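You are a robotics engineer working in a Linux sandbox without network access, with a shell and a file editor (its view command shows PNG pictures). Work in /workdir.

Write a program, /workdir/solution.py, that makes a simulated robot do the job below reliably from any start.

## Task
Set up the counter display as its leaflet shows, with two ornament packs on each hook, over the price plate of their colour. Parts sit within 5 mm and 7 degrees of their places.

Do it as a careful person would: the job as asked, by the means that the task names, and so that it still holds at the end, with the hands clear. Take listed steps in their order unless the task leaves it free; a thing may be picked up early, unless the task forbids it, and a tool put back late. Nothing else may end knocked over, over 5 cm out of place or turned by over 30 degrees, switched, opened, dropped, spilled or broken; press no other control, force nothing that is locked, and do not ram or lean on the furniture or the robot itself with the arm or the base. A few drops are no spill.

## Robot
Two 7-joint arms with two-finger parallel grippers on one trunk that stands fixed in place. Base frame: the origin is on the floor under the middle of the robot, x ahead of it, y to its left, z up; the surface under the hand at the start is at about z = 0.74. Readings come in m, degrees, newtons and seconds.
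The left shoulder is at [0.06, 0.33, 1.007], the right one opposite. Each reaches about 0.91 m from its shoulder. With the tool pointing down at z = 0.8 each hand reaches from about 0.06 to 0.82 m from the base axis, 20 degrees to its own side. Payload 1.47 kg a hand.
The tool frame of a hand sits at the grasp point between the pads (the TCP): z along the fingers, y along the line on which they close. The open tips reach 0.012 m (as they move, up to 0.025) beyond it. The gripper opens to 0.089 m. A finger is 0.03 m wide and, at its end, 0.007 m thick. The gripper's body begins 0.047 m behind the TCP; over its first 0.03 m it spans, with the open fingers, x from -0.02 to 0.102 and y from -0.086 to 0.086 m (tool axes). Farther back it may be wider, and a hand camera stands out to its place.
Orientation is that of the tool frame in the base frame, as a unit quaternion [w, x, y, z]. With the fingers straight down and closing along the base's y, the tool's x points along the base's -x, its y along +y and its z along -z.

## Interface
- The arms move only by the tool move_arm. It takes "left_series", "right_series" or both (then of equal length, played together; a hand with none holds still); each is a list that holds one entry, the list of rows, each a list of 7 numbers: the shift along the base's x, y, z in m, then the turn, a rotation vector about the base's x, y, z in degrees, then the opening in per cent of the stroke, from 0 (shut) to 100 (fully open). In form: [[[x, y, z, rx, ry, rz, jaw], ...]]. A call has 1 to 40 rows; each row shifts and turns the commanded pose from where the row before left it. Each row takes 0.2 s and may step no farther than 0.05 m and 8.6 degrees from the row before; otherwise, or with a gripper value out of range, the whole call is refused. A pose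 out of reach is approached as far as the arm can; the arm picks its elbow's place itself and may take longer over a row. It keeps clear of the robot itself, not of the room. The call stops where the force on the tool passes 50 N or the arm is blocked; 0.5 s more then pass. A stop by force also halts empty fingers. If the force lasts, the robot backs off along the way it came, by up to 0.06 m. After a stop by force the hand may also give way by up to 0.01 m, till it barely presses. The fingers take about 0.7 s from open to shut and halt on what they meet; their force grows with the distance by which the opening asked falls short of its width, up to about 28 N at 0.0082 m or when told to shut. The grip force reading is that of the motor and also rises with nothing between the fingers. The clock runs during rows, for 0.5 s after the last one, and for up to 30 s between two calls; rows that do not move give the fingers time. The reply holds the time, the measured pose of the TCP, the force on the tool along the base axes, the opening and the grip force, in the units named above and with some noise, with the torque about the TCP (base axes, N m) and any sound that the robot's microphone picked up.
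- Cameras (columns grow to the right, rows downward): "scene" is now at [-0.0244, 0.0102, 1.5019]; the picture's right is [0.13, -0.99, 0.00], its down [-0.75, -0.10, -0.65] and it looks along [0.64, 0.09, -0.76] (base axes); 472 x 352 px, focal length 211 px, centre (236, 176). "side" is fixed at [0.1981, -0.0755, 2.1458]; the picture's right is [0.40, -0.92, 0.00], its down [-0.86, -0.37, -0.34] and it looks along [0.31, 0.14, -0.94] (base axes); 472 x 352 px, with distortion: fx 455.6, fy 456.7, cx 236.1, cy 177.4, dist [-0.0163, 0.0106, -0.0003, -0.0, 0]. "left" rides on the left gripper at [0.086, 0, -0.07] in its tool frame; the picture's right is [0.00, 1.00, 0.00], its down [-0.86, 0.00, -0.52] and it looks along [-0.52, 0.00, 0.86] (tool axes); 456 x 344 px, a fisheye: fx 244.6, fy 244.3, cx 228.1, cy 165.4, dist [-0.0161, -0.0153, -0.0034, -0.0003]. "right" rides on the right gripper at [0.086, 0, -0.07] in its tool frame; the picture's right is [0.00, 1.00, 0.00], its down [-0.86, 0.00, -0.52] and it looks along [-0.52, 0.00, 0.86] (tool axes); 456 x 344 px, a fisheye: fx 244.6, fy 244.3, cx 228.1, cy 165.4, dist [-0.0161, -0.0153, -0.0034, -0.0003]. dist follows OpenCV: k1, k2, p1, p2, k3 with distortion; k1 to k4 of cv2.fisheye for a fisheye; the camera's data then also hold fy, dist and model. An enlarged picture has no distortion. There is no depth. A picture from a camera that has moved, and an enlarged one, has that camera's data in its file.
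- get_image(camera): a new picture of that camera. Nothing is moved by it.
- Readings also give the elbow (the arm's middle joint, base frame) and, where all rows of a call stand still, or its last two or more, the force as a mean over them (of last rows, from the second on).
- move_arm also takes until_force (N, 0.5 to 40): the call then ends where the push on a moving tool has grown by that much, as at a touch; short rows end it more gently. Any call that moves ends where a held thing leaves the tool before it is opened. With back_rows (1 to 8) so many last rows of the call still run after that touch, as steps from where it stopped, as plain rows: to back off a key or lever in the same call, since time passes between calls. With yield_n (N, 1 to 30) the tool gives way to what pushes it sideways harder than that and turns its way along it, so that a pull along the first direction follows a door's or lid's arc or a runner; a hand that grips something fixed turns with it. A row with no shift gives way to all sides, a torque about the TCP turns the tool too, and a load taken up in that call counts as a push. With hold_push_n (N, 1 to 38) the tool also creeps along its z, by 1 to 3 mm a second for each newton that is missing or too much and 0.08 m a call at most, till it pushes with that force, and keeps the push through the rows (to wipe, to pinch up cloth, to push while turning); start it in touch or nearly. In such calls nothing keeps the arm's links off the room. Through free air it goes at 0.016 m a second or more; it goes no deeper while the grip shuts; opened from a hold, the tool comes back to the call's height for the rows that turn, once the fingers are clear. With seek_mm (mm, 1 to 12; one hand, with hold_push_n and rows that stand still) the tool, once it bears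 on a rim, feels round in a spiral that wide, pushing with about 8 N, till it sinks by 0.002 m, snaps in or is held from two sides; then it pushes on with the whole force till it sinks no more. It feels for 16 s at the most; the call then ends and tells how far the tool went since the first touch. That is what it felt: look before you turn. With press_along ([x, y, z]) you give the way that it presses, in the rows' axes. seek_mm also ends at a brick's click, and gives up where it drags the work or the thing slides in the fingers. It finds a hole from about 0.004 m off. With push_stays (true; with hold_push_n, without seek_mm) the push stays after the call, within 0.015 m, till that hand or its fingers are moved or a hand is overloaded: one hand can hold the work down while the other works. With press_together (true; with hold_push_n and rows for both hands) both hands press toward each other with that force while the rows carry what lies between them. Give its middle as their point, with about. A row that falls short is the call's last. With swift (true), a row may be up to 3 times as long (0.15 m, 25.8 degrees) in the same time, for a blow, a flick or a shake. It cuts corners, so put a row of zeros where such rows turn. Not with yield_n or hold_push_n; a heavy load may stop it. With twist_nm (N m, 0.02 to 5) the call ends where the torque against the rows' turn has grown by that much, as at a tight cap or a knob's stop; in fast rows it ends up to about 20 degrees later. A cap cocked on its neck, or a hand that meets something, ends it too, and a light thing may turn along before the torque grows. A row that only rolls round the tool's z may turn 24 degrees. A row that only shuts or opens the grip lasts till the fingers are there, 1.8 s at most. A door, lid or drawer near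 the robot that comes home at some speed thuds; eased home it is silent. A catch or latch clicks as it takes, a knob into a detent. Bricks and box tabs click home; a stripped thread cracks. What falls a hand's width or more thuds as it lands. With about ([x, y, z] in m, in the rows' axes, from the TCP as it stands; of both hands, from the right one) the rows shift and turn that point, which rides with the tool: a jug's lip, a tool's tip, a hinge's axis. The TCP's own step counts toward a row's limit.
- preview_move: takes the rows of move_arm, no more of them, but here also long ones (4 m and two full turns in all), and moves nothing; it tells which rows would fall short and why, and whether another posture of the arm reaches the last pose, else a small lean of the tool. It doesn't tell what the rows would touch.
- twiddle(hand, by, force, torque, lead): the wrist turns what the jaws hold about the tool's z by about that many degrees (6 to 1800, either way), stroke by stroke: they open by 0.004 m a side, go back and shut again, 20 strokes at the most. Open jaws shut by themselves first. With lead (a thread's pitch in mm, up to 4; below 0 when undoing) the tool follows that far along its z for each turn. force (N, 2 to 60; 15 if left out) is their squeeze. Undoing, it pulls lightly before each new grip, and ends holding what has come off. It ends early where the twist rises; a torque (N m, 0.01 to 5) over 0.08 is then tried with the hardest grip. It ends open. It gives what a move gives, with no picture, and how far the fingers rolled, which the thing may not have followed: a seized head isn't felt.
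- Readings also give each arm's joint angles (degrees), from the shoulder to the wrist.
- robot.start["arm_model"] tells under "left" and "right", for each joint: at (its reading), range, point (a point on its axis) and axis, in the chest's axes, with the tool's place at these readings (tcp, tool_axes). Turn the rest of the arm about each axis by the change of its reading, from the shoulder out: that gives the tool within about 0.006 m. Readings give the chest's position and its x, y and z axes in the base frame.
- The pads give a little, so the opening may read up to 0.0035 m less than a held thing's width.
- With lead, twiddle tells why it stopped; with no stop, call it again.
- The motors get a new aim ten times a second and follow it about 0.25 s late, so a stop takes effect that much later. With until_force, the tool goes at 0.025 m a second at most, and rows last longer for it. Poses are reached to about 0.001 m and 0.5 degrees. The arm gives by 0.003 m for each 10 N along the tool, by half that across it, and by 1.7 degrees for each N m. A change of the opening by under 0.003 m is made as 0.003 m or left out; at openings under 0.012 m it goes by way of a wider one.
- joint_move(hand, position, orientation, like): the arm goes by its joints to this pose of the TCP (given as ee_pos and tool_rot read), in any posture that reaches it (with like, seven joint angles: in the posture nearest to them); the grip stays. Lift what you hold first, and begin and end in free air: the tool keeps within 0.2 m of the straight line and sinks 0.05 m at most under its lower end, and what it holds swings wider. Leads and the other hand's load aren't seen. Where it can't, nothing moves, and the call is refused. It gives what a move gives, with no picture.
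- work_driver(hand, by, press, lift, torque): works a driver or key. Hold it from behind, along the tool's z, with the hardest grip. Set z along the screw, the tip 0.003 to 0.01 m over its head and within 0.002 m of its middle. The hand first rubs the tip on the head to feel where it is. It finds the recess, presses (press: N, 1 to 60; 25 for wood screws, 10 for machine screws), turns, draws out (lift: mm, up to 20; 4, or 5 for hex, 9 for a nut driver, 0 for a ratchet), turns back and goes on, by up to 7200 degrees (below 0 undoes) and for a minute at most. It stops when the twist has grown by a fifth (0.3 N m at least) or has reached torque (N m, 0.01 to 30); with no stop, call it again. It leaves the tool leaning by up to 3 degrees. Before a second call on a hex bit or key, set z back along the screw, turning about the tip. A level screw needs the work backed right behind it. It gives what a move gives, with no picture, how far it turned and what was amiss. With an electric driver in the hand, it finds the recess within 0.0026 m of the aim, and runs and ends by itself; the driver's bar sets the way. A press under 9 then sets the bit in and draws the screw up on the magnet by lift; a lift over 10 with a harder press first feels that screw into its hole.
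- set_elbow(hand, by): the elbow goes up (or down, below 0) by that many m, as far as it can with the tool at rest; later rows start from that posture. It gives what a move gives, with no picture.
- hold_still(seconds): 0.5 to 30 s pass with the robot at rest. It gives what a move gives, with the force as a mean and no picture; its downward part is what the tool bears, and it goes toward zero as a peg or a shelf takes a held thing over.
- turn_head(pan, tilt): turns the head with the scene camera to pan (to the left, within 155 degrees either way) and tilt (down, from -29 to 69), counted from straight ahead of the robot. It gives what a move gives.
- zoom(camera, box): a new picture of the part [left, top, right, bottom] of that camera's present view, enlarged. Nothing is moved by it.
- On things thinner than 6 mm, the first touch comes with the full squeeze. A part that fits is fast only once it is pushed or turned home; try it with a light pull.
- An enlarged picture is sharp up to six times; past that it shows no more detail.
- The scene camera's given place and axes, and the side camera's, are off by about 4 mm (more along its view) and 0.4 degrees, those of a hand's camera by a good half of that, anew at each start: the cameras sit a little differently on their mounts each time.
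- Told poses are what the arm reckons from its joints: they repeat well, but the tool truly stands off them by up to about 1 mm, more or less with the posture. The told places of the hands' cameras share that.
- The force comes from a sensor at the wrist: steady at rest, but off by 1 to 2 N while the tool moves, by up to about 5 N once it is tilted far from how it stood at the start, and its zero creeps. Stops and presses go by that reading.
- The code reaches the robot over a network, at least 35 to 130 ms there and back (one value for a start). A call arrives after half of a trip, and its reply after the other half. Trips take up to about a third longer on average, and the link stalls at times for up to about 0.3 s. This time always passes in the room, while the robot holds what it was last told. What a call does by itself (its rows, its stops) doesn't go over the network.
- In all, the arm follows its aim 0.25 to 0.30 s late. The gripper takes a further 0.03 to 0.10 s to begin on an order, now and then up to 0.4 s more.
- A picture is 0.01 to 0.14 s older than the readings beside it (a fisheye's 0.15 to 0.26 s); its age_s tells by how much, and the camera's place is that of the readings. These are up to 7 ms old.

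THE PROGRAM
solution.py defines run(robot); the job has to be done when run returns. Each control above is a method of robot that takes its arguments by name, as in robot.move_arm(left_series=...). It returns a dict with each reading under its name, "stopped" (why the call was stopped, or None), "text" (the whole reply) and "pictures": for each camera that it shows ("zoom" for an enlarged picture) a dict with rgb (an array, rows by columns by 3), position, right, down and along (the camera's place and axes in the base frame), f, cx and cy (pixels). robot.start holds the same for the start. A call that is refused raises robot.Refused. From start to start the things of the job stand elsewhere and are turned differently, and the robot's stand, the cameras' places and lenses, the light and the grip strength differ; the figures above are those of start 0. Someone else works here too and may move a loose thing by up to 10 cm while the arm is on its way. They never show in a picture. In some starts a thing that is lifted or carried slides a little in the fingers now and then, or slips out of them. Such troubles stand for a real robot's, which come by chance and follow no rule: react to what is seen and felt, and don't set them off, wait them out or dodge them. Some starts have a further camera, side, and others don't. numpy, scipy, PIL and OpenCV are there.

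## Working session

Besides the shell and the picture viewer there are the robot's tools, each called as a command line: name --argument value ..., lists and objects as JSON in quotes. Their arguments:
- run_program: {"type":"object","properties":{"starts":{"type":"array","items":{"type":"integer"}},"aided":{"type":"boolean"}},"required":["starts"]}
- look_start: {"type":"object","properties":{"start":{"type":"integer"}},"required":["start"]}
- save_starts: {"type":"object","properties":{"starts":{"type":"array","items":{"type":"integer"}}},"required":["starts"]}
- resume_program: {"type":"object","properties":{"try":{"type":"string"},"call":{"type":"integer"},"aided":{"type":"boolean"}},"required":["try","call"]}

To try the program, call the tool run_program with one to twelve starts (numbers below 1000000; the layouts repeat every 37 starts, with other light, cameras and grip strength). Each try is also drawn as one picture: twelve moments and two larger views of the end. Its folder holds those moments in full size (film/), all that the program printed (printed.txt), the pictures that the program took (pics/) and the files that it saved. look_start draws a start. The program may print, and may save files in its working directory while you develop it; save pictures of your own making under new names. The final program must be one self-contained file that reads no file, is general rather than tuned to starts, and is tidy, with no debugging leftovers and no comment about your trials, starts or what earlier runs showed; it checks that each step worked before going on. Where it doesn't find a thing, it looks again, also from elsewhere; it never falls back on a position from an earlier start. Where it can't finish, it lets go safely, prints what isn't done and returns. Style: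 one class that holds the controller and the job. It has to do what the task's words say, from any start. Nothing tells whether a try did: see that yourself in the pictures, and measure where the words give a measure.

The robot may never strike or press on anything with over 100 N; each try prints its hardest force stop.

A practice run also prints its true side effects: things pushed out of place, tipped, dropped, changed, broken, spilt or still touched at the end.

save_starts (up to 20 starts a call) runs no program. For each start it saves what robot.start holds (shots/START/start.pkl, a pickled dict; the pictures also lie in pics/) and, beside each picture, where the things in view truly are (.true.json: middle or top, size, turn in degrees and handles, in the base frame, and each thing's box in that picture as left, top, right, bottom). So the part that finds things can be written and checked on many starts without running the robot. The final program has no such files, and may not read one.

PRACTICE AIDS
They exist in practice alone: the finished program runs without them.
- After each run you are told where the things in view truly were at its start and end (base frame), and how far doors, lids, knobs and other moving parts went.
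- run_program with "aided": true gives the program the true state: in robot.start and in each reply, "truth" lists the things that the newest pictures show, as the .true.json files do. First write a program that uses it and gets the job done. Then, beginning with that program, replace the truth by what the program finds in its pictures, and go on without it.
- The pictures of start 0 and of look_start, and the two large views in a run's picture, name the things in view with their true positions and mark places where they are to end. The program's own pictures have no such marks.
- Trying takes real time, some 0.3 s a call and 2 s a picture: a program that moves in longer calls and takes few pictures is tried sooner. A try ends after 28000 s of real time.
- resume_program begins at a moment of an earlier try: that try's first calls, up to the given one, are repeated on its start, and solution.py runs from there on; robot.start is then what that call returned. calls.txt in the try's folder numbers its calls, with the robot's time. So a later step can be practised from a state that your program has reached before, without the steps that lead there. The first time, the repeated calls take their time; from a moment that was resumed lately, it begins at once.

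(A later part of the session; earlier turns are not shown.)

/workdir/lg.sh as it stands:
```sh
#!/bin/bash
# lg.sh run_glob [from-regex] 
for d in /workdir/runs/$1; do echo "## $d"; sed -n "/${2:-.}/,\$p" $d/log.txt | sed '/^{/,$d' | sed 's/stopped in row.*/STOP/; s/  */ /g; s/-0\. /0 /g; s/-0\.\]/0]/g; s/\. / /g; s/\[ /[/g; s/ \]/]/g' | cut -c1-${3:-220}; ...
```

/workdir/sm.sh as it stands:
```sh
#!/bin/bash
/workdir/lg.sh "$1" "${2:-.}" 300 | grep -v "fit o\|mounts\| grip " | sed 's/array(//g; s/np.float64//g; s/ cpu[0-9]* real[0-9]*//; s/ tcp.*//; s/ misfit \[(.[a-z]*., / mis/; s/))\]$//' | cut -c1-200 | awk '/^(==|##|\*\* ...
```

run_program --starts '[7,21,3,5,9,11,13,19]'

```text
start 7: the program ran to its end; ended at 594 s after 326 calls; force stops 0; side effects: none; picture: runs/025_start7/film.png
truly, at the start (base frame, m): display base middle [0.511, -0.086, 0.763], turned -89.0 degrees; slotted upright middle [0.589, 0.216, 0.82], turned -84.0 degrees; slotted upright middle [0.596, 0.147, 0.82], turned 96.0 degrees; notched crossbar middle [0.383, -0.094, 0.755], turned -85.0 degrees; bar hook middle [0.409, 0.183, 0.755], turned 161.0 degrees; snowflake ornament pack middle [0.448, -0.365, 0.778], turned -41.0 degrees; snowflake ornament pack middle [0.655, -0.155, 0.778], turned -114.0 degrees; price plate middle [0.508, 0.173, 0.76], turned -84.0 degrees; bar hook middle [0.37, 0.276, 0.755], turned 104.0 degrees; penguin ornament pack middle [0.357, -0.278, 0.778], turned 152.0 degrees; penguin ornament pack middle [0.517, -0.329, 0.778], turned -93.0 degrees; price plate middle [0.547, 0.177, 0.76], turned -84.0 degrees; bar hook middle [0.686, 0.235, 0.755], turned 13.0 degrees; star ornament pack middle [0.606, -0.267, 0.778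], turned -3.0 degrees; star ornament pack middle [0.369, -0.367, 0.778], turned 51.0 degrees; price plate middle [0.468, 0.169, 0.76], turned -84.0 degrees
truly, at the end (base frame, m): display base middle [0.511, -0.086, 0.763], turned -89.0 degrees; slotted upright middle [0.588, 0.217, 0.82], turned -84.0 degrees; slotted upright middle [0.651, 0.024, 0.815], turned -90.0 degrees; notched crossbar middle [0.383, -0.094, 0.755], turned -85.0 degrees; bar hook middle [0.409, 0.183, 0.755], turned 161.0 degrees; snowflake ornament pack middle [0.448, -0.365, 0.778], turned -41.0 degrees; snowflake ornament pack middle [0.655, -0.155, 0.778], turned -114.0 degrees; price plate middle [0.508, 0.173, 0.76], turned -84.0 degrees; bar hook middle [0.37, 0.276, 0.755], turned 104.0 degrees; penguin ornament pack middle [0.357, -0.278, 0.778], turned 152.0 degrees; penguin ornament pack middle [0.517, -0.329, 0.778], turned -93.0 degrees; price plate middle [0.547, 0.177, 0.76], turned -84.0 degrees; bar hook middle [0.686, 0.235, 0.755], turned 13.0 degrees; star ornament pack middle [0.606, -0.267, 0.778], turned -3.0 degrees; star ornament pack middle [0.369, -0.367, 0.778], turned 51.0 degrees; price plate middle [0.468, 0.169, 0.76], turned -84.0 degrees
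Setback: the upright slipped out of the left hand.
Setback: the upright sits askew.
Not done: the upright for place -1.
Not done: the upright for place 1.
Not done: the bar for place 0.
Not done: the hook for place blue.
Not done: the hook for place red.
Not done: the hook for place green.
Not done: the plate for place blue.
Not done: the plate for place red.
Not done: the plate for place green.
Not done: the pack for place ('blue', 0).
Not done: the pack for place ('red', 0).
Not done: the pack for place ('green', 0).
Not done: the pack for place ('blue', 1).
Not done: the pack for place ('red', 1).
Not done: the pack for place ('green', 1).
The display is not finished.
END #326 pics 114 t594 cpu223 real1047

start 21: the program ran to its end; ended at 1334 s after 905 calls; force stops 0; side effects: none; picture: runs/025_start21/film.png
truly, at the start (base frame, m): display base middle [0.635, 0.026, 0.763], turned 93.0 degrees; slotted upright middle [0.731, 0.29, 0.82], turned -90.0 degrees; slotted upright middle [0.732, 0.22, 0.82], turned 90.0 degrees; notched crossbar middle [0.666, -0.206, 0.751], turned -179.0 degrees; bar hook middle [0.623, 0.391, 0.755], turned -165.0 degrees; snowflake ornament pack middle [0.444, -0.163, 0.778], turned 0.0 degrees; snowflake ornament pack middle [0.809, -0.269, 0.778], turned 4.0 degrees; price plate middle [0.647, 0.255, 0.76], turned -90.0 degrees; bar hook middle [0.524, 0.297, 0.755], turned 131.0 degrees; penguin ornament pack middle [0.434, -0.293, 0.778], turned 42.0 degrees; penguin ornament pack middle [0.522, -0.248, 0.778], turned 162.0 degrees; price plate middle [0.687, 0.255, 0.76], turned -90.0 degrees; bar hook middle [0.675, 0.376, 0.755], turned -178.0 degrees; star ornament pack middle [0.654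, -0.268, 0.778], turned 100.0 degrees; star ornament pack middle [0.7, -0.161, 0.778], turned 174.0 degrees; price plate middle [0.607, 0.255, 0.76], turned -90.0 degrees
truly, at the end (base frame, m): display base middle [0.635, 0.026, 0.763], turned 93.0 degrees; slotted upright middle [0.588, 0.151, 0.827], turned -87.0 degrees; slotted upright middle [0.602, -0.104, 0.827], turned 93.0 degrees; notched crossbar middle [0.596, 0.023, 0.893], turned -87.0 degrees; bar hook middle [0.634, -0.05, 0.898], turned 93.0 degrees; snowflake ornament pack middle [0.444, -0.163, 0.778], turned 0.0 degrees; snowflake ornament pack middle [0.809, -0.269, 0.778], turned 4.0 degrees; price plate middle [0.155, -0.081, 0.048], turned 40.0 degrees; bar hook middle [0.626, 0.099, 0.898], turned 93.0 degrees; penguin ornament pack middle [0.434, -0.293, 0.778], turned 42.0 degrees; penguin ornament pack middle [0.522, -0.248, 0.778], turned 162.0 degrees; price plate middle [0.686, 0.255, 0.76], turned -90.0 degrees; bar hook middle [0.63, 0.025, 0.898], turned 93.0 degrees; star ornament pack middle [0.654, -0.268, 0.778], turned 100.0 degrees; star ornament pack middle [0.7, -0.161, 0.778], turned 174.0 degrees; price plate middle [0.606, 0.255, 0.76], turned -90.0 degrees
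Setback: the bar slipped out of the right hand.
Setback: the plate slipped out of the right hand.
Setback: no plate is found.
Setback: no plate is found.
Setback: no plate is found.
Setback: no plate is found.
Setback: no plate is found.
Setback: no plate is found.
Setback: no plate is found.
Not done: the plate for place blue.
Not done: the plate for place red.
Not done: the plate for place green.
Not done: the pack for place ('blue', 0).
Not done: the pack for place ('red', 0).
Not done: the pack for place ('green', 0).
Not done: the pack for place ('blue', 1).
Not done: the pack for place ('red', 1).
Not done: the pack for place ('green', 1).
The display is not finished.
END #905 pics 436 t1334 cpu457 real2203

start 3: the program ran to its end; ended at 1166 s after 733 calls; force stops 0; side effects: none; picture: runs/025_start3/film.png
truly, at the start (base frame, m): display base middle [0.676, 0.023, 0.763], turned -88.0 degrees; slotted upright middle [0.724, 0.307, 0.82], turned -80.0 degrees; slotted upright middle [0.736, 0.238, 0.82], turned 100.0 degrees; notched crossbar middle [0.528, 0.038, 0.755], turned -80.0 degrees; bar hook middle [0.796, -0.014, 0.755], turned 29.0 degrees; snowflake ornament pack middle [0.663, -0.231, 0.778], turned 96.0 degrees; snowflake ornament pack middle [0.587, -0.202, 0.778], turned -40.0 degrees; price plate middle [0.646, 0.258, 0.76], turned -80.0 degrees; bar hook middle [0.88, 0.358, 0.755], turned -180.0 degrees; penguin ornament pack middle [0.682, -0.305, 0.778], turned 4.0 degrees; penguin ornament pack middle [0.815, -0.344, 0.778], turned -27.0 degrees; price plate middle [0.686, 0.265, 0.76], turned -80.0 degrees; bar hook middle [0.619, 0.408, 0.755], turned -170.0 degrees; star ornament pack middle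 [0.77, -0.267, 0.778], turned -9.0 degrees; star ornament pack middle [0.53, -0.155, 0.778], turned 112.0 degrees; price plate middle [0.607, 0.251, 0.76], turned -80.0 degrees
truly, at the end (base frame, m): display base middle [0.676, 0.023, 0.763], turned -88.0 degrees; slotted upright middle [0.711, 0.152, 0.827], turned -88.0 degrees; slotted upright middle [0.721, -0.103, 0.827], turned 92.0 degrees; notched crossbar middle [0.715, 0.029, 0.904], turned -87.0 degrees; bar hook middle [0.526, -0.241, 0.755], turned -180.0 degrees; snowflake ornament pack middle [0.663, -0.231, 0.778], turned 96.0 degrees; snowflake ornament pack middle [0.587, -0.202, 0.778], turned -40.0 degrees; price plate middle [0.646, 0.258, 0.76], turned -80.0 degrees; bar hook middle [0.88, 0.358, 0.755], turned -180.0 degrees; penguin ornament pack middle [0.682, -0.305, 0.778], turned 4.0 degrees; penguin ornament pack middle [0.815, -0.344, 0.778], turned -27.0 degrees; price plate middle [0.686, 0.265, 0.76], turned -80.0 degrees; bar hook middle [0.619, 0.408, 0.755], turned -170.0 degrees; star ornament pack middle [0.77, -0.267, 0.778], turned -9.0 degrees; star ornament pack middle [0.53, -0.155, 0.778], turned 112.0 degrees; price plate middle [0.607, 0.251, 0.76], turned -80.0 degrees
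Setback: the bar slipped out of the left hand.
Setback: the hook and its place do not show as they should.
Setback: the right arm stopped: stopped in row 2 (right hand): the force on the tool changed by as much as was asked; the commanded pose now lies on the row's line, as far along as the tool got.
Not done: the hook for place blue.
Not done: the hook for place red.
Not done: the hook for place green.
Not done: the plate for place blue.
Not done: the plate for place red.
Not done: the plate for place green.
Not done: the pack for place ('blue', 0).
Not done: the pack for place ('red', 0).
Not done: the pack for place ('green', 0).
Not done: the pack for place ('blue', 1).
Not done: the pack for place ('red', 1).
Not done: the pack for place ('green', 1).
The display is not finished.
END #733 pics 267 t1166 cpu209 real2017

start 5: the program ran to its end; ended at 1664 s after 1060 calls; force stops 0; side effects: none; picture: runs/025_start5/film.png
truly, at the start (base frame, m): display base middle [0.685, -0.009, 0.763], turned -112.0 degrees; slotted upright middle [0.787, 0.28, 0.82], turned -113.0 degrees; slotted upright middle [0.76, 0.215, 0.82], turned 67.0 degrees; notched crossbar middle [0.505, 0.063, 0.755], turned -93.0 degrees; bar hook middle [0.525, 0.258, 0.755], turned 151.0 degrees; snowflake ornament pack middle [0.764, -0.232, 0.778], turned -72.0 degrees; snowflake ornament pack middle [0.518, -0.188, 0.778], turned 151.0 degrees; price plate middle [0.696, 0.281, 0.76], turned -113.0 degrees; bar hook middle [0.829, 0.404, 0.755], turned 110.0 degrees; penguin ornament pack middle [0.652, -0.264, 0.778], turned 99.0 degrees; penguin ornament pack middle [0.5, -0.132, 0.778], turned -164.0 degrees; price plate middle [0.732, 0.265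, 0.76], turned -113.0 degrees; bar hook middle [0.688, 0.453, 0.755], turned 110.0 degrees; star ornament pack middle [0.881, -0.28, 0.778], turned 35.0 degrees; star ornament pack middle [0.582, -0.241, 0.778], turned -33.0 degrees; price plate middle [0.659, 0.296, 0.76], turned -113.0 degrees
truly, at the end (base frame, m): display base middle [0.685, -0.009, 0.763], turned -112.0 degrees; slotted upright middle [0.77, 0.095, 0.827], turned -112.0 degrees; slotted upright middle [0.673, -0.142, 0.827], turned 68.0 degrees; notched crossbar middle [0.721, -0.024, 0.893], turned 68.0 degrees; bar hook middle [0.717, 0.058, 0.896], turned -112.0 degrees; snowflake ornament pack middle [0.705, 0.063, 0.852], turned -113.0 degrees; snowflake ornament pack middle [0.722, 0.056, 0.853], turned -112.0 degrees; price plate middle [0.663, 0.081, 0.767], turned 68.0 degrees; bar hook middle [0.661, -0.08, 0.896], turned -112.0 degrees; penguin ornament pack middle [0.695, -0.014, 0.853], turned -112.0 degrees; penguin ornament pack middle [0.674, -0.006, 0.852], turned -112.0 degrees; price plate middle [0.634, 0.012, 0.767], turned -112.0 degrees; bar hook middle [0.688, -0.011, 0.896], turned -112.0 degrees; star ornament pack middle [0.646, -0.074, 0.852], turned -112.0 degrees; star ornament pack middle [0.667, -0.083, 0.853], turned 68.0 degrees; price plate middle [0.606, -0.058, 0.767], turned 68.0 degrees
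Setback: the hook is not where it was.
Setback: the hook slipped out of the left hand.
Setback: the hook slipped out of the left hand.
Setback: the plate slipped out of the left hand.
The display is set up.
END #1060 pics 331 t1664 cpu352 real2455

start 9: the program ran to its end; ended at 1353 s after 741 calls; force stops 0; side effects: stand upright is still touched; picture: runs/025_start9/film.png
truly, at the start (base frame, m): display base middle [0.626, 0.126, 0.763], turned -93.0 degrees; slotted upright middle [0.73, 0.393, 0.82], turned -94.0 degrees; slotted upright middle [0.726, 0.323, 0.82], turned 86.0 degrees; notched crossbar middle [0.484, 0.096, 0.755], turned -102.0 degrees; bar hook middle [0.822, 0.422, 0.755], turned 53.0 degrees; snowflake ornament pack middle [0.576, -0.161, 0.778], turned 66.0 degrees; snowflake ornament pack middle [0.458, -0.155, 0.778], turned -115.0 degrees; price plate middle [0.643, 0.364, 0.76], turned -94.0 degrees; bar hook middle [0.629, 0.513, 0.755], turned -38.0 degrees; penguin ornament pack middle [0.757, 0.177, 0.778], turned 35.0 degrees; penguin ornament pack middle [0.518, -0.162, 0.778], turned -104.0 degrees; price plate middle [0.683, 0.361, 0.76], turned -94.0 degrees; bar hook middle [0.549, 0.451, 0.755], turned 10.0 degrees; star ornament pack middle [0.644, -0.186, 0.778], turned -110.0 degrees; star ornament pack middle [0.703, -0.092, 0.778], turned -39.0 degrees; price plate middle [0.603, 0.366, 0.76], turned -94.0 degrees
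truly, at the end (base frame, m): display base middle [0.626, 0.126, 0.763], turned -93.0 degrees; slotted upright middle [0.672, 0.252, 0.827], turned 87.0 degrees; slotted upright middle [0.657, -0.004, 0.861], turned 87.0 degrees; notched crossbar middle [0.484, 0.096, 0.755], turned -102.0 degrees; bar hook middle [0.822, 0.422, 0.755], turned 53.0 degrees; snowflake ornament pack middle [0.576, -0.161, 0.778], turned 66.0 degrees; snowflake ornament pack middle [0.458, -0.155, 0.778], turned -115.0 degrees; price plate middle [0.643, 0.364, 0.76], turned -94.0 degrees; bar hook middle [0.636, 0.53, 0.755], turned -57.0 degrees; penguin ornament pack middle [0.757, 0.177, 0.778], turned 35.0 degrees; penguin ornament pack middle [0.518, -0.162, 0.778], turned -104.0 degrees; price plate middle [0.683, 0.361, 0.76], turned -94.0 degrees; bar hook middle [0.549, 0.451, 0.755], turned 10.0 degrees; star ornament pack middle [0.644, -0.186, 0.778], turned -110.0 degrees; star ornament pack middle [0.703, -0.092, 0.778], turned -39.0 degrees; price plate middle [0.603, 0.366, 0.76], turned -94.0 degrees
Setback: the upright slipped out of the left hand.
Setback: the upright sits askew.
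Setback: the upright is not where it was.
Setback: the left arm stopped: stopped in row 3 (left hand): the force on the tool changed by as much as was asked; the commanded pose now lies on the row's line, as far along as the tool got.
Setback: the left arm stopped: stopped in row 3 (left hand): the force on the tool changed by as much as was asked; the commanded pose now lies on the row's line, as far along as the tool got.
Setback: the left arm stopped: stopped in row 3 (left hand): the force on the tool changed by as much as was asked; the commanded pose now lies on the row's line, as far along as the tool got.
Setback: the left arm stopped: stopped in row 3 (left hand): the force on the tool changed by as much as was asked; the commanded pose now lies on the row's line, as far along as the tool got.
Setback: the left arm stopped: stopped in row 3 (left hand): the force on the tool changed by as much as was asked; the commanded pose now lies on the row's line, as far along as the tool got.
Setback: the left arm stopped: stopped in row 3 (left hand): the force on the tool changed by as much as was asked; the commanded pose now lies on the row's line, as far along as the tool got.
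Setback: the left arm stopped: stopped in row 3 (left hand): the force on the tool changed by as much as was asked; the commanded pose now lies on the row's line, as far along as the tool got.
Setback: the left arm stopped: stopped in row 3 (left hand): the force on the tool changed by as much as was asked; the commanded pose now lies on the row's line, as far along as the tool got.
END #741 pics 280 t1353 cpu641 real2142

start 11: the program ran to its end; ended at 1554 s after 1017 calls; force stops 0; side effects: none; picture: runs/025_start11/film.png
truly, at the start (base frame, m): display base middle [0.701, 0.003, 0.763], turned -76.0 degrees; slotted upright middle [0.794, 0.271, 0.82], turned -92.0 degrees; slotted upright middle [0.792, 0.201, 0.82], turned 88.0 degrees; notched crossbar middle [0.547, -0.055, 0.755], turned -86.0 degrees; bar hook middle [0.593, 0.223, 0.755], turned -111.0 degrees; snowflake ornament pack middle [0.749, -0.246, 0.778], turned 129.0 degrees; snowflake ornament pack middle [0.588, -0.226, 0.778], turned -47.0 degrees; price plate middle [0.708, 0.239, 0.76], turned -92.0 degrees; bar hook middle [0.509, 0.12, 0.755], turned 86.0 degrees; penguin ornament pack middle [0.519, -0.243, 0.778], turned 162.0 degrees; penguin ornament pack middle [0.813, -0.247, 0.778], turned 170.0 degrees; price plate middle [0.748, 0.238, 0.76], turned -92.0 degrees; bar hook middle [0.593, 0.323, 0.755], turned -10.0 degrees; star ornament pack middle [0.65, -0.351, 0.778], turned 96.0 degrees; star ornament pack middle [0.667, -0.254, 0.778], turned -123.0 degrees; price plate middle [0.668, 0.241, 0.76], turned -92.0 degrees
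truly, at the end (base frame, m): display base middle [0.701, 0.003, 0.763], turned -76.0 degrees; slotted upright middle [0.708, 0.137, 0.827], turned -76.0 degrees; slotted upright middle [0.769, -0.112, 0.827], turned 104.0 degrees; notched crossbar middle [0.738, 0.012, 0.893], turned -76.0 degrees; bar hook middle [0.705, 0.003, 0.896], turned -76.0 degrees; snowflake ornament pack middle [0.672, 0.072, 0.852], turned 104.0 degrees; snowflake ornament pack middle [0.695, 0.078, 0.853], turned -76.0 degrees; price plate middle [0.629, 0.063, 0.767], turned -76.0 degrees; bar hook middle [0.687, 0.076, 0.896], turned -76.0 degrees; penguin ornament pack middle [0.712, 0.005, 0.853], turned -75.0 degrees; penguin ornament pack middle [0.692, -0.001, 0.852], turned 103.0 degrees; price plate middle [0.647, -0.01, 0.767], turned -76.0 degrees; bar hook middle [0.722, -0.069, 0.896], turned -76.0 degrees; star ornament pack middle [0.704, -0.074, 0.851], turned -76.0 degrees; star ornament pack middle [0.73, -0.067, 0.853], turned 103.0 degrees; price plate middle [0.665, -0.082, 0.767], turned -76.0 degrees
Setback: the left arm stopped: stopped in row 3 (left hand): the force on the tool changed by as much as was asked; the commanded pose now lies on the row's line, as far along as the tool got.
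Setback: the hook slipped out of the left hand.
Setback: the hook slipped out of the left hand.
Setback: the pack slipped out of the right hand.
The display is set up.
END #1017 pics 312 t1554 cpu324 real2349

start 13: the program ran to its end; ended at 807 s after 414 calls; force stops 0; side effects: none; picture: runs/025_start13/film.png
truly, at the start (base frame, m): display base middle [0.535, -0.09, 0.763], turned -90.0 degrees; slotted upright middle [0.663, 0.245, 0.82], turned -85.0 degrees; slotted upright middle [0.67, 0.176, 0.82], turned 95.0 degrees; notched crossbar middle [0.374, -0.131, 0.755], turned -87.0 degrees; bar hook middle [0.402, 0.084, 0.755], turned 98.0 degrees; snowflake ornament pack middle [0.483, -0.401, 0.778], turned 55.0 degrees; snowflake ornament pack middle [0.604, -0.314, 0.778], turned -20.0 degrees; price plate middle [0.582, 0.203, 0.76], turned -85.0 degrees; bar hook middle [0.424, 0.002, 0.755], turned 178.0 degrees; penguin ornament pack middle [0.442, -0.303, 0.778], turned -153.0 degrees; penguin ornament pack middle [0.535, -0.326, 0.778], turned 143.0 degrees; price plate middle [0.622, 0.206, 0.76], turned -85.0 degrees; bar hook middle [0.651, -0.059, 0.755], turned -177.0 degrees; star ornament pack middle [0.692, -0.367, 0.778], turned 136.0 degrees; star ornament pack middle [0.321, -0.208, 0.778], turned 101.0 degrees; price plate middle [0.542, 0.199, 0.76], turned -85.0 degrees
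truly, at the end (base frame, m): display base middle [0.534, -0.09, 0.763], turned -90.0 degrees; slotted upright middle [0.663, 0.245, 0.82], turned -85.0 degrees; slotted upright middle [0.4, 0.176, 0.815], turned 89.0 degrees; notched crossbar middle [0.374, -0.131, 0.755], turned -87.0 degrees; bar hook middle [0.402, 0.084, 0.755], turned 98.0 degrees; snowflake ornament pack middle [0.483, -0.401, 0.778], turned 55.0 degrees; snowflake ornament pack middle [0.604, -0.314, 0.778], turned -20.0 degrees; price plate middle [0.582, 0.203, 0.76], turned -85.0 degrees; bar hook middle [0.424, 0.002, 0.755], turned 178.0 degrees; penguin ornament pack middle [0.442, -0.303, 0.778], turned -153.0 degrees; penguin ornament pack middle [0.535, -0.326, 0.778], turned 143.0 degrees; price plate middle [0.622, 0.206, 0.76], turned -85.0 degrees; bar hook middle [0.651, -0.059, 0.755], turned -177.0 degrees; star ornament pack middle [0.692, -0.367, 0.778], turned 136.0 degrees; star ornament pack middle [0.321, -0.208, 0.778], turned 101.0 degrees; price plate middle [0.541, 0.2, 0.76], turned -85.0 degrees
Setback: the upright slipped out of the left hand.
Setback: the upright sits askew.
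Not done: the upright for place -1.
Not done: the upright for place 1.
Not done: the bar for place 0.
Not done: the hook for place blue.
Not done: the hook for place red.
Not done: the hook for place green.
Not done: the plate for place blue.
Not done: the plate for place red.
Not done: the plate for place green.
Not done: the pack for place ('blue', 0).
Not done: the pack for place ('red', 0).
Not done: the pack for place ('green', 0).
Not done: the pack for place ('blue', 1).
Not done: the pack for place ('red', 1).
Not done: the pack for place ('green', 1).
The display is not finished.
END #414 pics 149 t807 cpu359 real1365

start 19: the program ran to its end; ended at 552 s after 307 calls; force stops 0; side effects: floe chick was pushed out of place; floe chick was pushed out of place; floe chick was pushed out of place; picture: runs/025_start19/film.png
truly, at the start (base frame, m): display base middle [0.651, -0.012, 0.763], turned 87.0 degrees; slotted upright middle [0.718, 0.265, 0.82], turned -110.0 degrees; slotted upright middle [0.694, 0.199, 0.82], turned 70.0 degrees; notched crossbar middle [0.528, -0.057, 0.755], turned -87.0 degrees; bar hook middle [0.749, 0.407, 0.755], turned 94.0 degrees; snowflake ornament pack middle [0.447, -0.127, 0.778], turned -10.0 degrees; snowflake ornament pack middle [0.574, -0.296, 0.778], turned 14.0 degrees; price plate middle [0.626, 0.261, 0.76], turned -110.0 degrees; bar hook middle [0.487, 0.374, 0.755], turned 91.0 degrees; penguin ornament pack middle [0.741, -0.218, 0.778], turned 69.0 degrees; penguin ornament pack middle [0.583, -0.22, 0.778], turned -127.0 degrees; price plate middle [0.663, 0.247, 0.76], turned -110.0 degrees; bar hook middle [0.432, 0.027, 0.755], turned -173.0 degrees; star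 ornament pack middle [0.688, -0.253, 0.778], turned -80.0 degrees; star ornament pack middle [0.824, -0.338, 0.778], turned -95.0 degrees; price plate middle [0.588, 0.274, 0.76], turned -110.0 degrees
truly, at the end (base frame, m): display base middle [0.651, -0.012, 0.763], turned 87.0 degrees; slotted upright middle [0.606, 0.523, 0.75], turned -35.0 degrees; slotted upright middle [0.603, -0.137, 0.827], turned 87.0 degrees; notched crossbar middle [0.528, -0.057, 0.755], turned -87.0 degrees; bar hook middle [0.749, 0.407, 0.755], turned 94.0 degrees; snowflake ornament pack middle [0.447, -0.127, 0.778], turned -10.0 degrees; snowflake ornament pack middle [0.574, -0.296, 0.778], turned 14.0 degrees; price plate middle [0.626, 0.261, 0.76], turned -110.0 degrees; bar hook middle [0.487, 0.374, 0.755], turned 91.0 degrees; penguin ornament pack middle [0.741, -0.218, 0.778], turned 69.0 degrees; penguin ornament pack middle [0.583, -0.22, 0.778], turned -127.0 degrees; price plate middle [0.663, 0.247, 0.76], turned -110.0 degrees; bar hook middle [0.432, 0.027, 0.755], turned -173.0 degrees; star ornament pack middle [0.688, -0.253, 0.778], turned -80.0 degrees; star ornament pack middle [0.824, -0.338, 0.778], turned -95.0 degrees; price plate middle [0.588, 0.274, 0.76], turned -110.0 degrees
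Setback: the upright slipped out of the left hand.
Setback: the upright slipped out of the left hand.
Setback: the left arm stopped: stopped in row 3 (left hand): the force on the tool changed by as much as was asked; the commanded pose now lies on the row's line, as far along as the tool got.
Setback: the left arm stopped: stopped in row 3 (left hand): the force on the tool changed by as much as was asked; the commanded pose now lies on the row's line, as far along as the tool got.
Setback: the upright slipped out of the left hand.
Not done: the upright for place 1.
Not done: the bar for place 0.
Not done: the hook for place blue.
Not done: the hook for place red.
Not done: the hook for place green.
Not done: the plate for place blue.
Not done: the plate for place red.
Not done: the plate for place green.
Not done: the pack for place ('blue', 0).
Not done: the pack for place ('red', 0).
Not done: the pack for place ('green', 0).
Not done: the pack for place ('blue', 1).
Not done: the pack for place ('red', 1).
Not done: the pack for place ('green', 1).
The display is not finished.
END #307 pics 124 t552 cpu226 real1003
```

```bash
cd /workdir; for s in 7 13; do ./sm.sh "025_start$s" | cut -c1-330 | head -11; done
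```

```text
## /workdir/runs/025_start7 |search o4 missing [] weak []
== #78 t84 upright -1 | pick left upright [595 147 745.] w 20 tilt 0 cost 1.7 | DROP [549 43 961.]
** #93 SETBACK Setback: the upright slipped out of the left hand [[549.0, 43.0, 961.0], [299.0, -619.0, 1082.0]] | misfit [] True |search o8 missing [('upright', 'pale')] weak [] | PIN o10 upright [666 110 750.] -> [668 111 750.] up [0.01 1 0] merit 0.71 cpu 19 | ORIENT upright [0 180 0]
== #120 t179 upright -1 | aside upright [650 25.] up [0 0 1.] | pick left upright [739 132 750.] w 20 tilt 30 cost 6.9 | #142 stop2.5 4.7  | ORIENT upright [0 0 180.]
== #147 t248 upright -1 | pick left upright [650 25 740.] w 20 tilt 15 cost 1.8 | ORIENT upright [0 0 90.]
== #155 t270 upright -1 | pick right upright [650 26 740.] w 20 tilt 15 cost 1.8 | ORIENT upright [0 0 -90.]
== #165 t295 upright -1 | pick left upright [651 26 740.] w 20 tilt 15 cost 1.8 | ORIENT upright [0 0 90.]
== #174 t318 upright -1 | pick right upright [650 27 740.] w 20 tilt 15 cost 1.8 | ORIENT upright [0 0 -90.]
== #184 t341 upright -1 | pick left upright [649 25 740.] w 20 tilt 15 cost 1.8 | ORIENT upright [0 0 90.]
== #194 t362 upright -1 | pick right upright [650 26 740.] w 20 tilt 15 cost 1.8 | ORIENT upright [0 0 90.]

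## /workdir/runs/025_start13 |search o4 missing [] weak []
== #81 t83 upright -1 | pick left upright [670 175 745.] w 20 tilt 0 cost 1.7 | DROP [576 37 962.]
** #95 SETBACK Setback: the upright slipped out of the left hand [[576.0, 37.0, 962.0], [300.0, -619.0, 1083.0]] | misfit [] True |search o8 missing [('upright', 'pale')] weak [] | PIN o10 upright [569 144 763.] -> [561 137 774.] up [0.02 0.97 -0.24] merit 0.64 cpu 22 | PIN o11 upright [593 101 750.] -> [577 97 754.] up [0.91 0.
== #229 t464 upright -1 | pick left upright [556 184 762.] w 20 tilt 16 cost 2.6 | #253 stop1.5 35.6  | #256 stop1.5 35.6  | #259 stop1.5 35.7  | #262 stop1.5 35.6  | #265 stop1.5 35.4  | #268 stop1.5 35.4  | #271 stop1.5 35.6  | #274 stop1.5 35.7  | #277 stop1.5 35.7  | #280 stop1.5 35.5 
== #281 t562 upright -1 | mis0.5, 0.3)] True | ORIENT upright [0 0 -90.]
** #297 SETBACK Setback: the upright sits askew [[574.0, 112.0, 910.0], [606.0, -67.0, 892.0]] | misfit [] True |search o24 missing [] weak [] | aside upright [400 175.] up [0 0 1.] | pick right upright [574 36 752.] w 20 tilt 0 cost 3.6 | ORIENT upright [0 0 180.] | aside upright [400 175.] up [0 0 1.] | pick right upright [576
== #358 t675 upright -1 | pick left upright [398 175 740.] w 20 tilt 15 cost 1.8 | ORIENT upright [0 0 90.]
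== #369 t700 upright -1 | pick left upright [399 175 740.] w 20 tilt 15 cost 1.8 | ORIENT upright [0 0 -90.]
== #375 t715 upright -1 | pick left upright [400 175 740.] w 20 tilt 15 cost 1.8 | ORIENT upright [0 0 90.]
== #381 t729 upright -1 | pick left upright [398 175 740.] w 20 tilt 15 cost 1.8 | ORIENT upright [0 0 -90.]
```

```bash
cd /workdir; ./sm.sh "025_start9" | cut -c1-400 | head -16;  ./sm.sh "025_start19" | cut -c1-420 | head -20
```

```text
## /workdir/runs/025_start9 |search o4 missing [('hook', 'dark')] weak [] | PIN o6 hook [650 541 755.] -> [651 540 754.] up [0 0.01 1] merit 0.68 cpu 17 | PIN o7 hook [795 443 755.] -> [797 444 754.] up [0.01 -0.01 1] merit 0.70 cpu 18 | PIN o8 hook [975 350 753.] -> [991 334 735.] up [-0.97 -0.21 0.1] merit 0.09 cpu 14 | PIN o9 hook [642 348 766.] -> [649 352 757.] up [-0.53 0.76 0.37] merit 0.26
== #241 t523 upright -1 | pick left upright [730 393 745.] w 20 tilt 15 cost 1.8 | DROP [648 376 1113.]
** #254 SETBACK Setback: the upright slipped out of the left hand [[647.0, 377.0, 1114.0], [300.0, -618.0, 1082.0]] | misfit [] True | gone o17 [('hook', (0.73 |search o18 missing [('upright', 'pale'), ('hook', 'dark')] weak [] | PIN o20 upright [643 522 750.] -> [641 523 753.] up [-1 0.02 0.04] merit 0.82 cpu 13 | ORIENT upright [-180 0 0] | PIN o21 hook [372 534 753.] -> [386 560 743.] up [-0.9 
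== #376 t855 upright -1 | pick left upright [650 597 753.] w 20 tilt 45 cost 3.3 | #401 stop1.5 36.0  | #404 stop1.5 35.8  | #407 stop1.5 36.0  | #410 stop1.5 35.9  | #413 stop1.5 36.3  | #416 stop1.5 35.7  | #419 stop1.5 35.8  | #422 stop1.5 36.0  | #425 stop1.5 36.1  | #428 stop1.5 35.9 
== #429 t953 upright -1 | #440 stop1.5 36.1  | #443 stop1.5 36.0  | #446 stop1.5 36.2  | #449 stop1.5 35.9  | #452 stop1.5 36.1  | #455 stop1.5 36.0  | #458 stop1.5 35.8  | #461 stop1.5 36.1  | #464 stop1.5 36.1  | #467 stop1.5 35.8 
== #468 t998 upright -1 | #479 stop1.5 36.3  | #482 stop1.5 36.0  | #485 stop1.5 35.9  | #488 stop1.5 36.1  | #491 stop1.5 36.1  | #494 stop1.5 35.7  | #497 stop1.5 36.1  | #500 stop1.5 36.2  | #503 stop1.5 36.3  | #506 stop1.5 35.9 
== #507 t1042 upright -1 | #518 stop1.5 35.8  | #521 stop1.5 36.0  | #524 stop1.5 36.0  | #527 stop1.5 36.1  | #530 stop1.5 36.0  | #533 stop1.5 6.2  | mis0.9, 0.8)] True | ORIENT upright [0 0 -90.]
** #539 SETBACK Setback: the upright sits askew [[678.0, 327.0, 938.0], [643.0, 137.0, 886.0]] | misfit [] True |search o36 missing [] weak [] | aside upright [525 -75.] up [0 0 1.] | pick left upright [674 246 752.] w 20 tilt 1 cost 3.5 | ORIENT upright [0 0 180.] | aside upright [525 -75.] up [0 0 1.] | pick left upright [674 248 752.] w 20 tilt 1 cost 3.5 | aside upright [525 -75.] up [0 0 1.] 
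** #575 SETBACK Setback: the upright is not where it was [[674.0, 253.0, 962.0], [300.0, -618.0, 1083.0]] | misfit [] True |search o41 missing [('upright', 'pale')] weak []
== #589 t1140 upright 1 | pick left upright [727 323 745.] w 20 tilt 15 cost 1.9 | #602 stop10 19.7 
** #602 SETBACK Setback: the left arm stopped: STOP | misfit [] True |search o45 missing [] weak []
== #618 t1184 upright 1 | #622 stop10 19.1 
** #622 SETBACK Setback: the left arm stopped: STOP | misfit [] True |search o47 missing [] weak []
== #638 t1209 upright 1 | #642 stop10 20.4 
** #642 SETBACK Setback: the left arm stopped: STOP | misfit [] True |search o49 missing [] weak []

## /workdir/runs/025_start19 |search o4 missing [] weak []
== #79 t82 upright -1 | pick left upright [693 199 745.] w 20 tilt 15 cost 1.9
** #91 SETBACK Setback: the upright slipped out of the left hand [[633.0, -66.0, 956.0], [299.0, -620.0, 1081.0]] | misfit [] True |search o8 missing [('upright', 'pale')] weak [] | PIN o10 upright [677 -95 762.] -> [678 -94 762.] up [-0.01 1 0] merit 0.89 cpu 18 | ORIENT upright [-127 127 0]
== #117 t162 upright -1 | pick right upright [687 -20 762.] w 20 tilt 15 cost 3.1 | mis1.3, 0.5)] True
== #148 t234 upright 1 | pick left upright [718 265 745.] w 20 tilt 15 cost 1.8
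** #161 SETBACK Setback: the upright slipped out of the left hand [[633.0, 123.0, 959.0], [299.0, -619.0, 1082.0]] | misfit [] True |search o17 missing [('upright', 'pale')] weak [] | PIN o19 upright [628 64 762.] -> [627 64 762.] up [0.01 1 0] merit 0.85 cpu 21
== #189 t298 upright 1 | aside upright [475 150.] up [0 0 1.] | pick left upright [597 -5 762.] w 20 tilt 0 cost 9.7 | #209 stop2.5 2.9 
== #214 t363 upright 1 | pick left upright [477 149 740.] w 20 tilt 0 cost 1.8 | ORIENT upright [0 0 90.]
== #225 t384 upright 1 | pick left upright [476 148 740.] w 20 tilt 0 cost 1.8 | ORIENT upright [0 0 180.]
== #231 t397 upright 1 | pick left upright [476 150 740.] w 20 tilt 0 cost 1.8 | ORIENT upright [0 0 180.]
== #237 t410 upright 1 | pick left upright [476 148 740.] w 20 tilt 0 cost 1.8 | ORIENT upright [0 0 180.]
== #243 t424 upright 1 | pick left upright [476 150 740.] w 20 tilt 0 cost 1.8 | ORIENT upright [0 0 180.]
== #249 t438 upright 1 | pick left upright [476 148 740.] w 20 tilt 0 cost 1.8 | ORIENT upright [0 0 180.]
== #255 t451 upright 1 | pick left upright [476 150 740.] w 20 tilt 0 cost 1.8
== #261 t465 upright 1 | pick left upright [477 149 740.] w 20 tilt 0 cost 1.8 | ORIENT upright [0 0 180.]
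== #267 t477 upright 1 | pick left upright [476 148 740.] w 20 tilt 0 cost 1.8 | ORIENT upright [0 0 180.]
== #274 t491 upright 1 | pick left upright [476 150 740.] w 20 tilt 0 cost 1.8 | #285 stop10 18.8 
** #285 SETBACK Setback: the left arm stopped: STOP | misfit [] True |search o34 missing [] weak []
== #300 t527 upright 1 | #303 stop10 20.0 
```

```bash
cd /workdir; ls; ls dev; wc -l dev/p*.py dev/dbg.py solution.py; ls runs | tail -20
```

```text
__pycache__
dev
dev_bak19
lg.sh
mont.py
ov.py
pics
runs
shots
show.py
sm.sh
solution.py
start0
summ.py
surv
v
arm_model.pkl
base_lib.py
chk.py
crop.py
dbg.py
dimfit.py
drop.txt
ed.py
ex1.py
ex2.py
f1.pkl
f2.pkl
f3.pkl
f_a.txt
f_b.txt
feas.py
fit1.py
fit2.py
fit3.py
hb.py
kin.py
mk.py
mkdrop.py
mkw.py
mos.py
np_.py
off.py
old
p1.py
p2.py
p3.py
p4.py
t1.py
t2.py
t_att.py
t_bar.py
t_drag.py
t_lie.py
t_pin.py
t_red.py
t_red2.py
t_red3.py
t_route.py
tv.py
tvall.sh
x1.py
   345 dev/p1.py
   524 dev/p2.py
   405 dev/p3.py
   630 dev/p4.py
   169 dev/dbg.py
  2078 solution.py
  4151 total
021_start85
022_start0
022_start10
023_start0
024_start2
024_start39
024_start41
024_start43
024_start44
024_start45
024_start58
024_start7
025_start11
025_start13
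025_start19
025_start21
025_start3
025_start5
025_start7
025_start9
```

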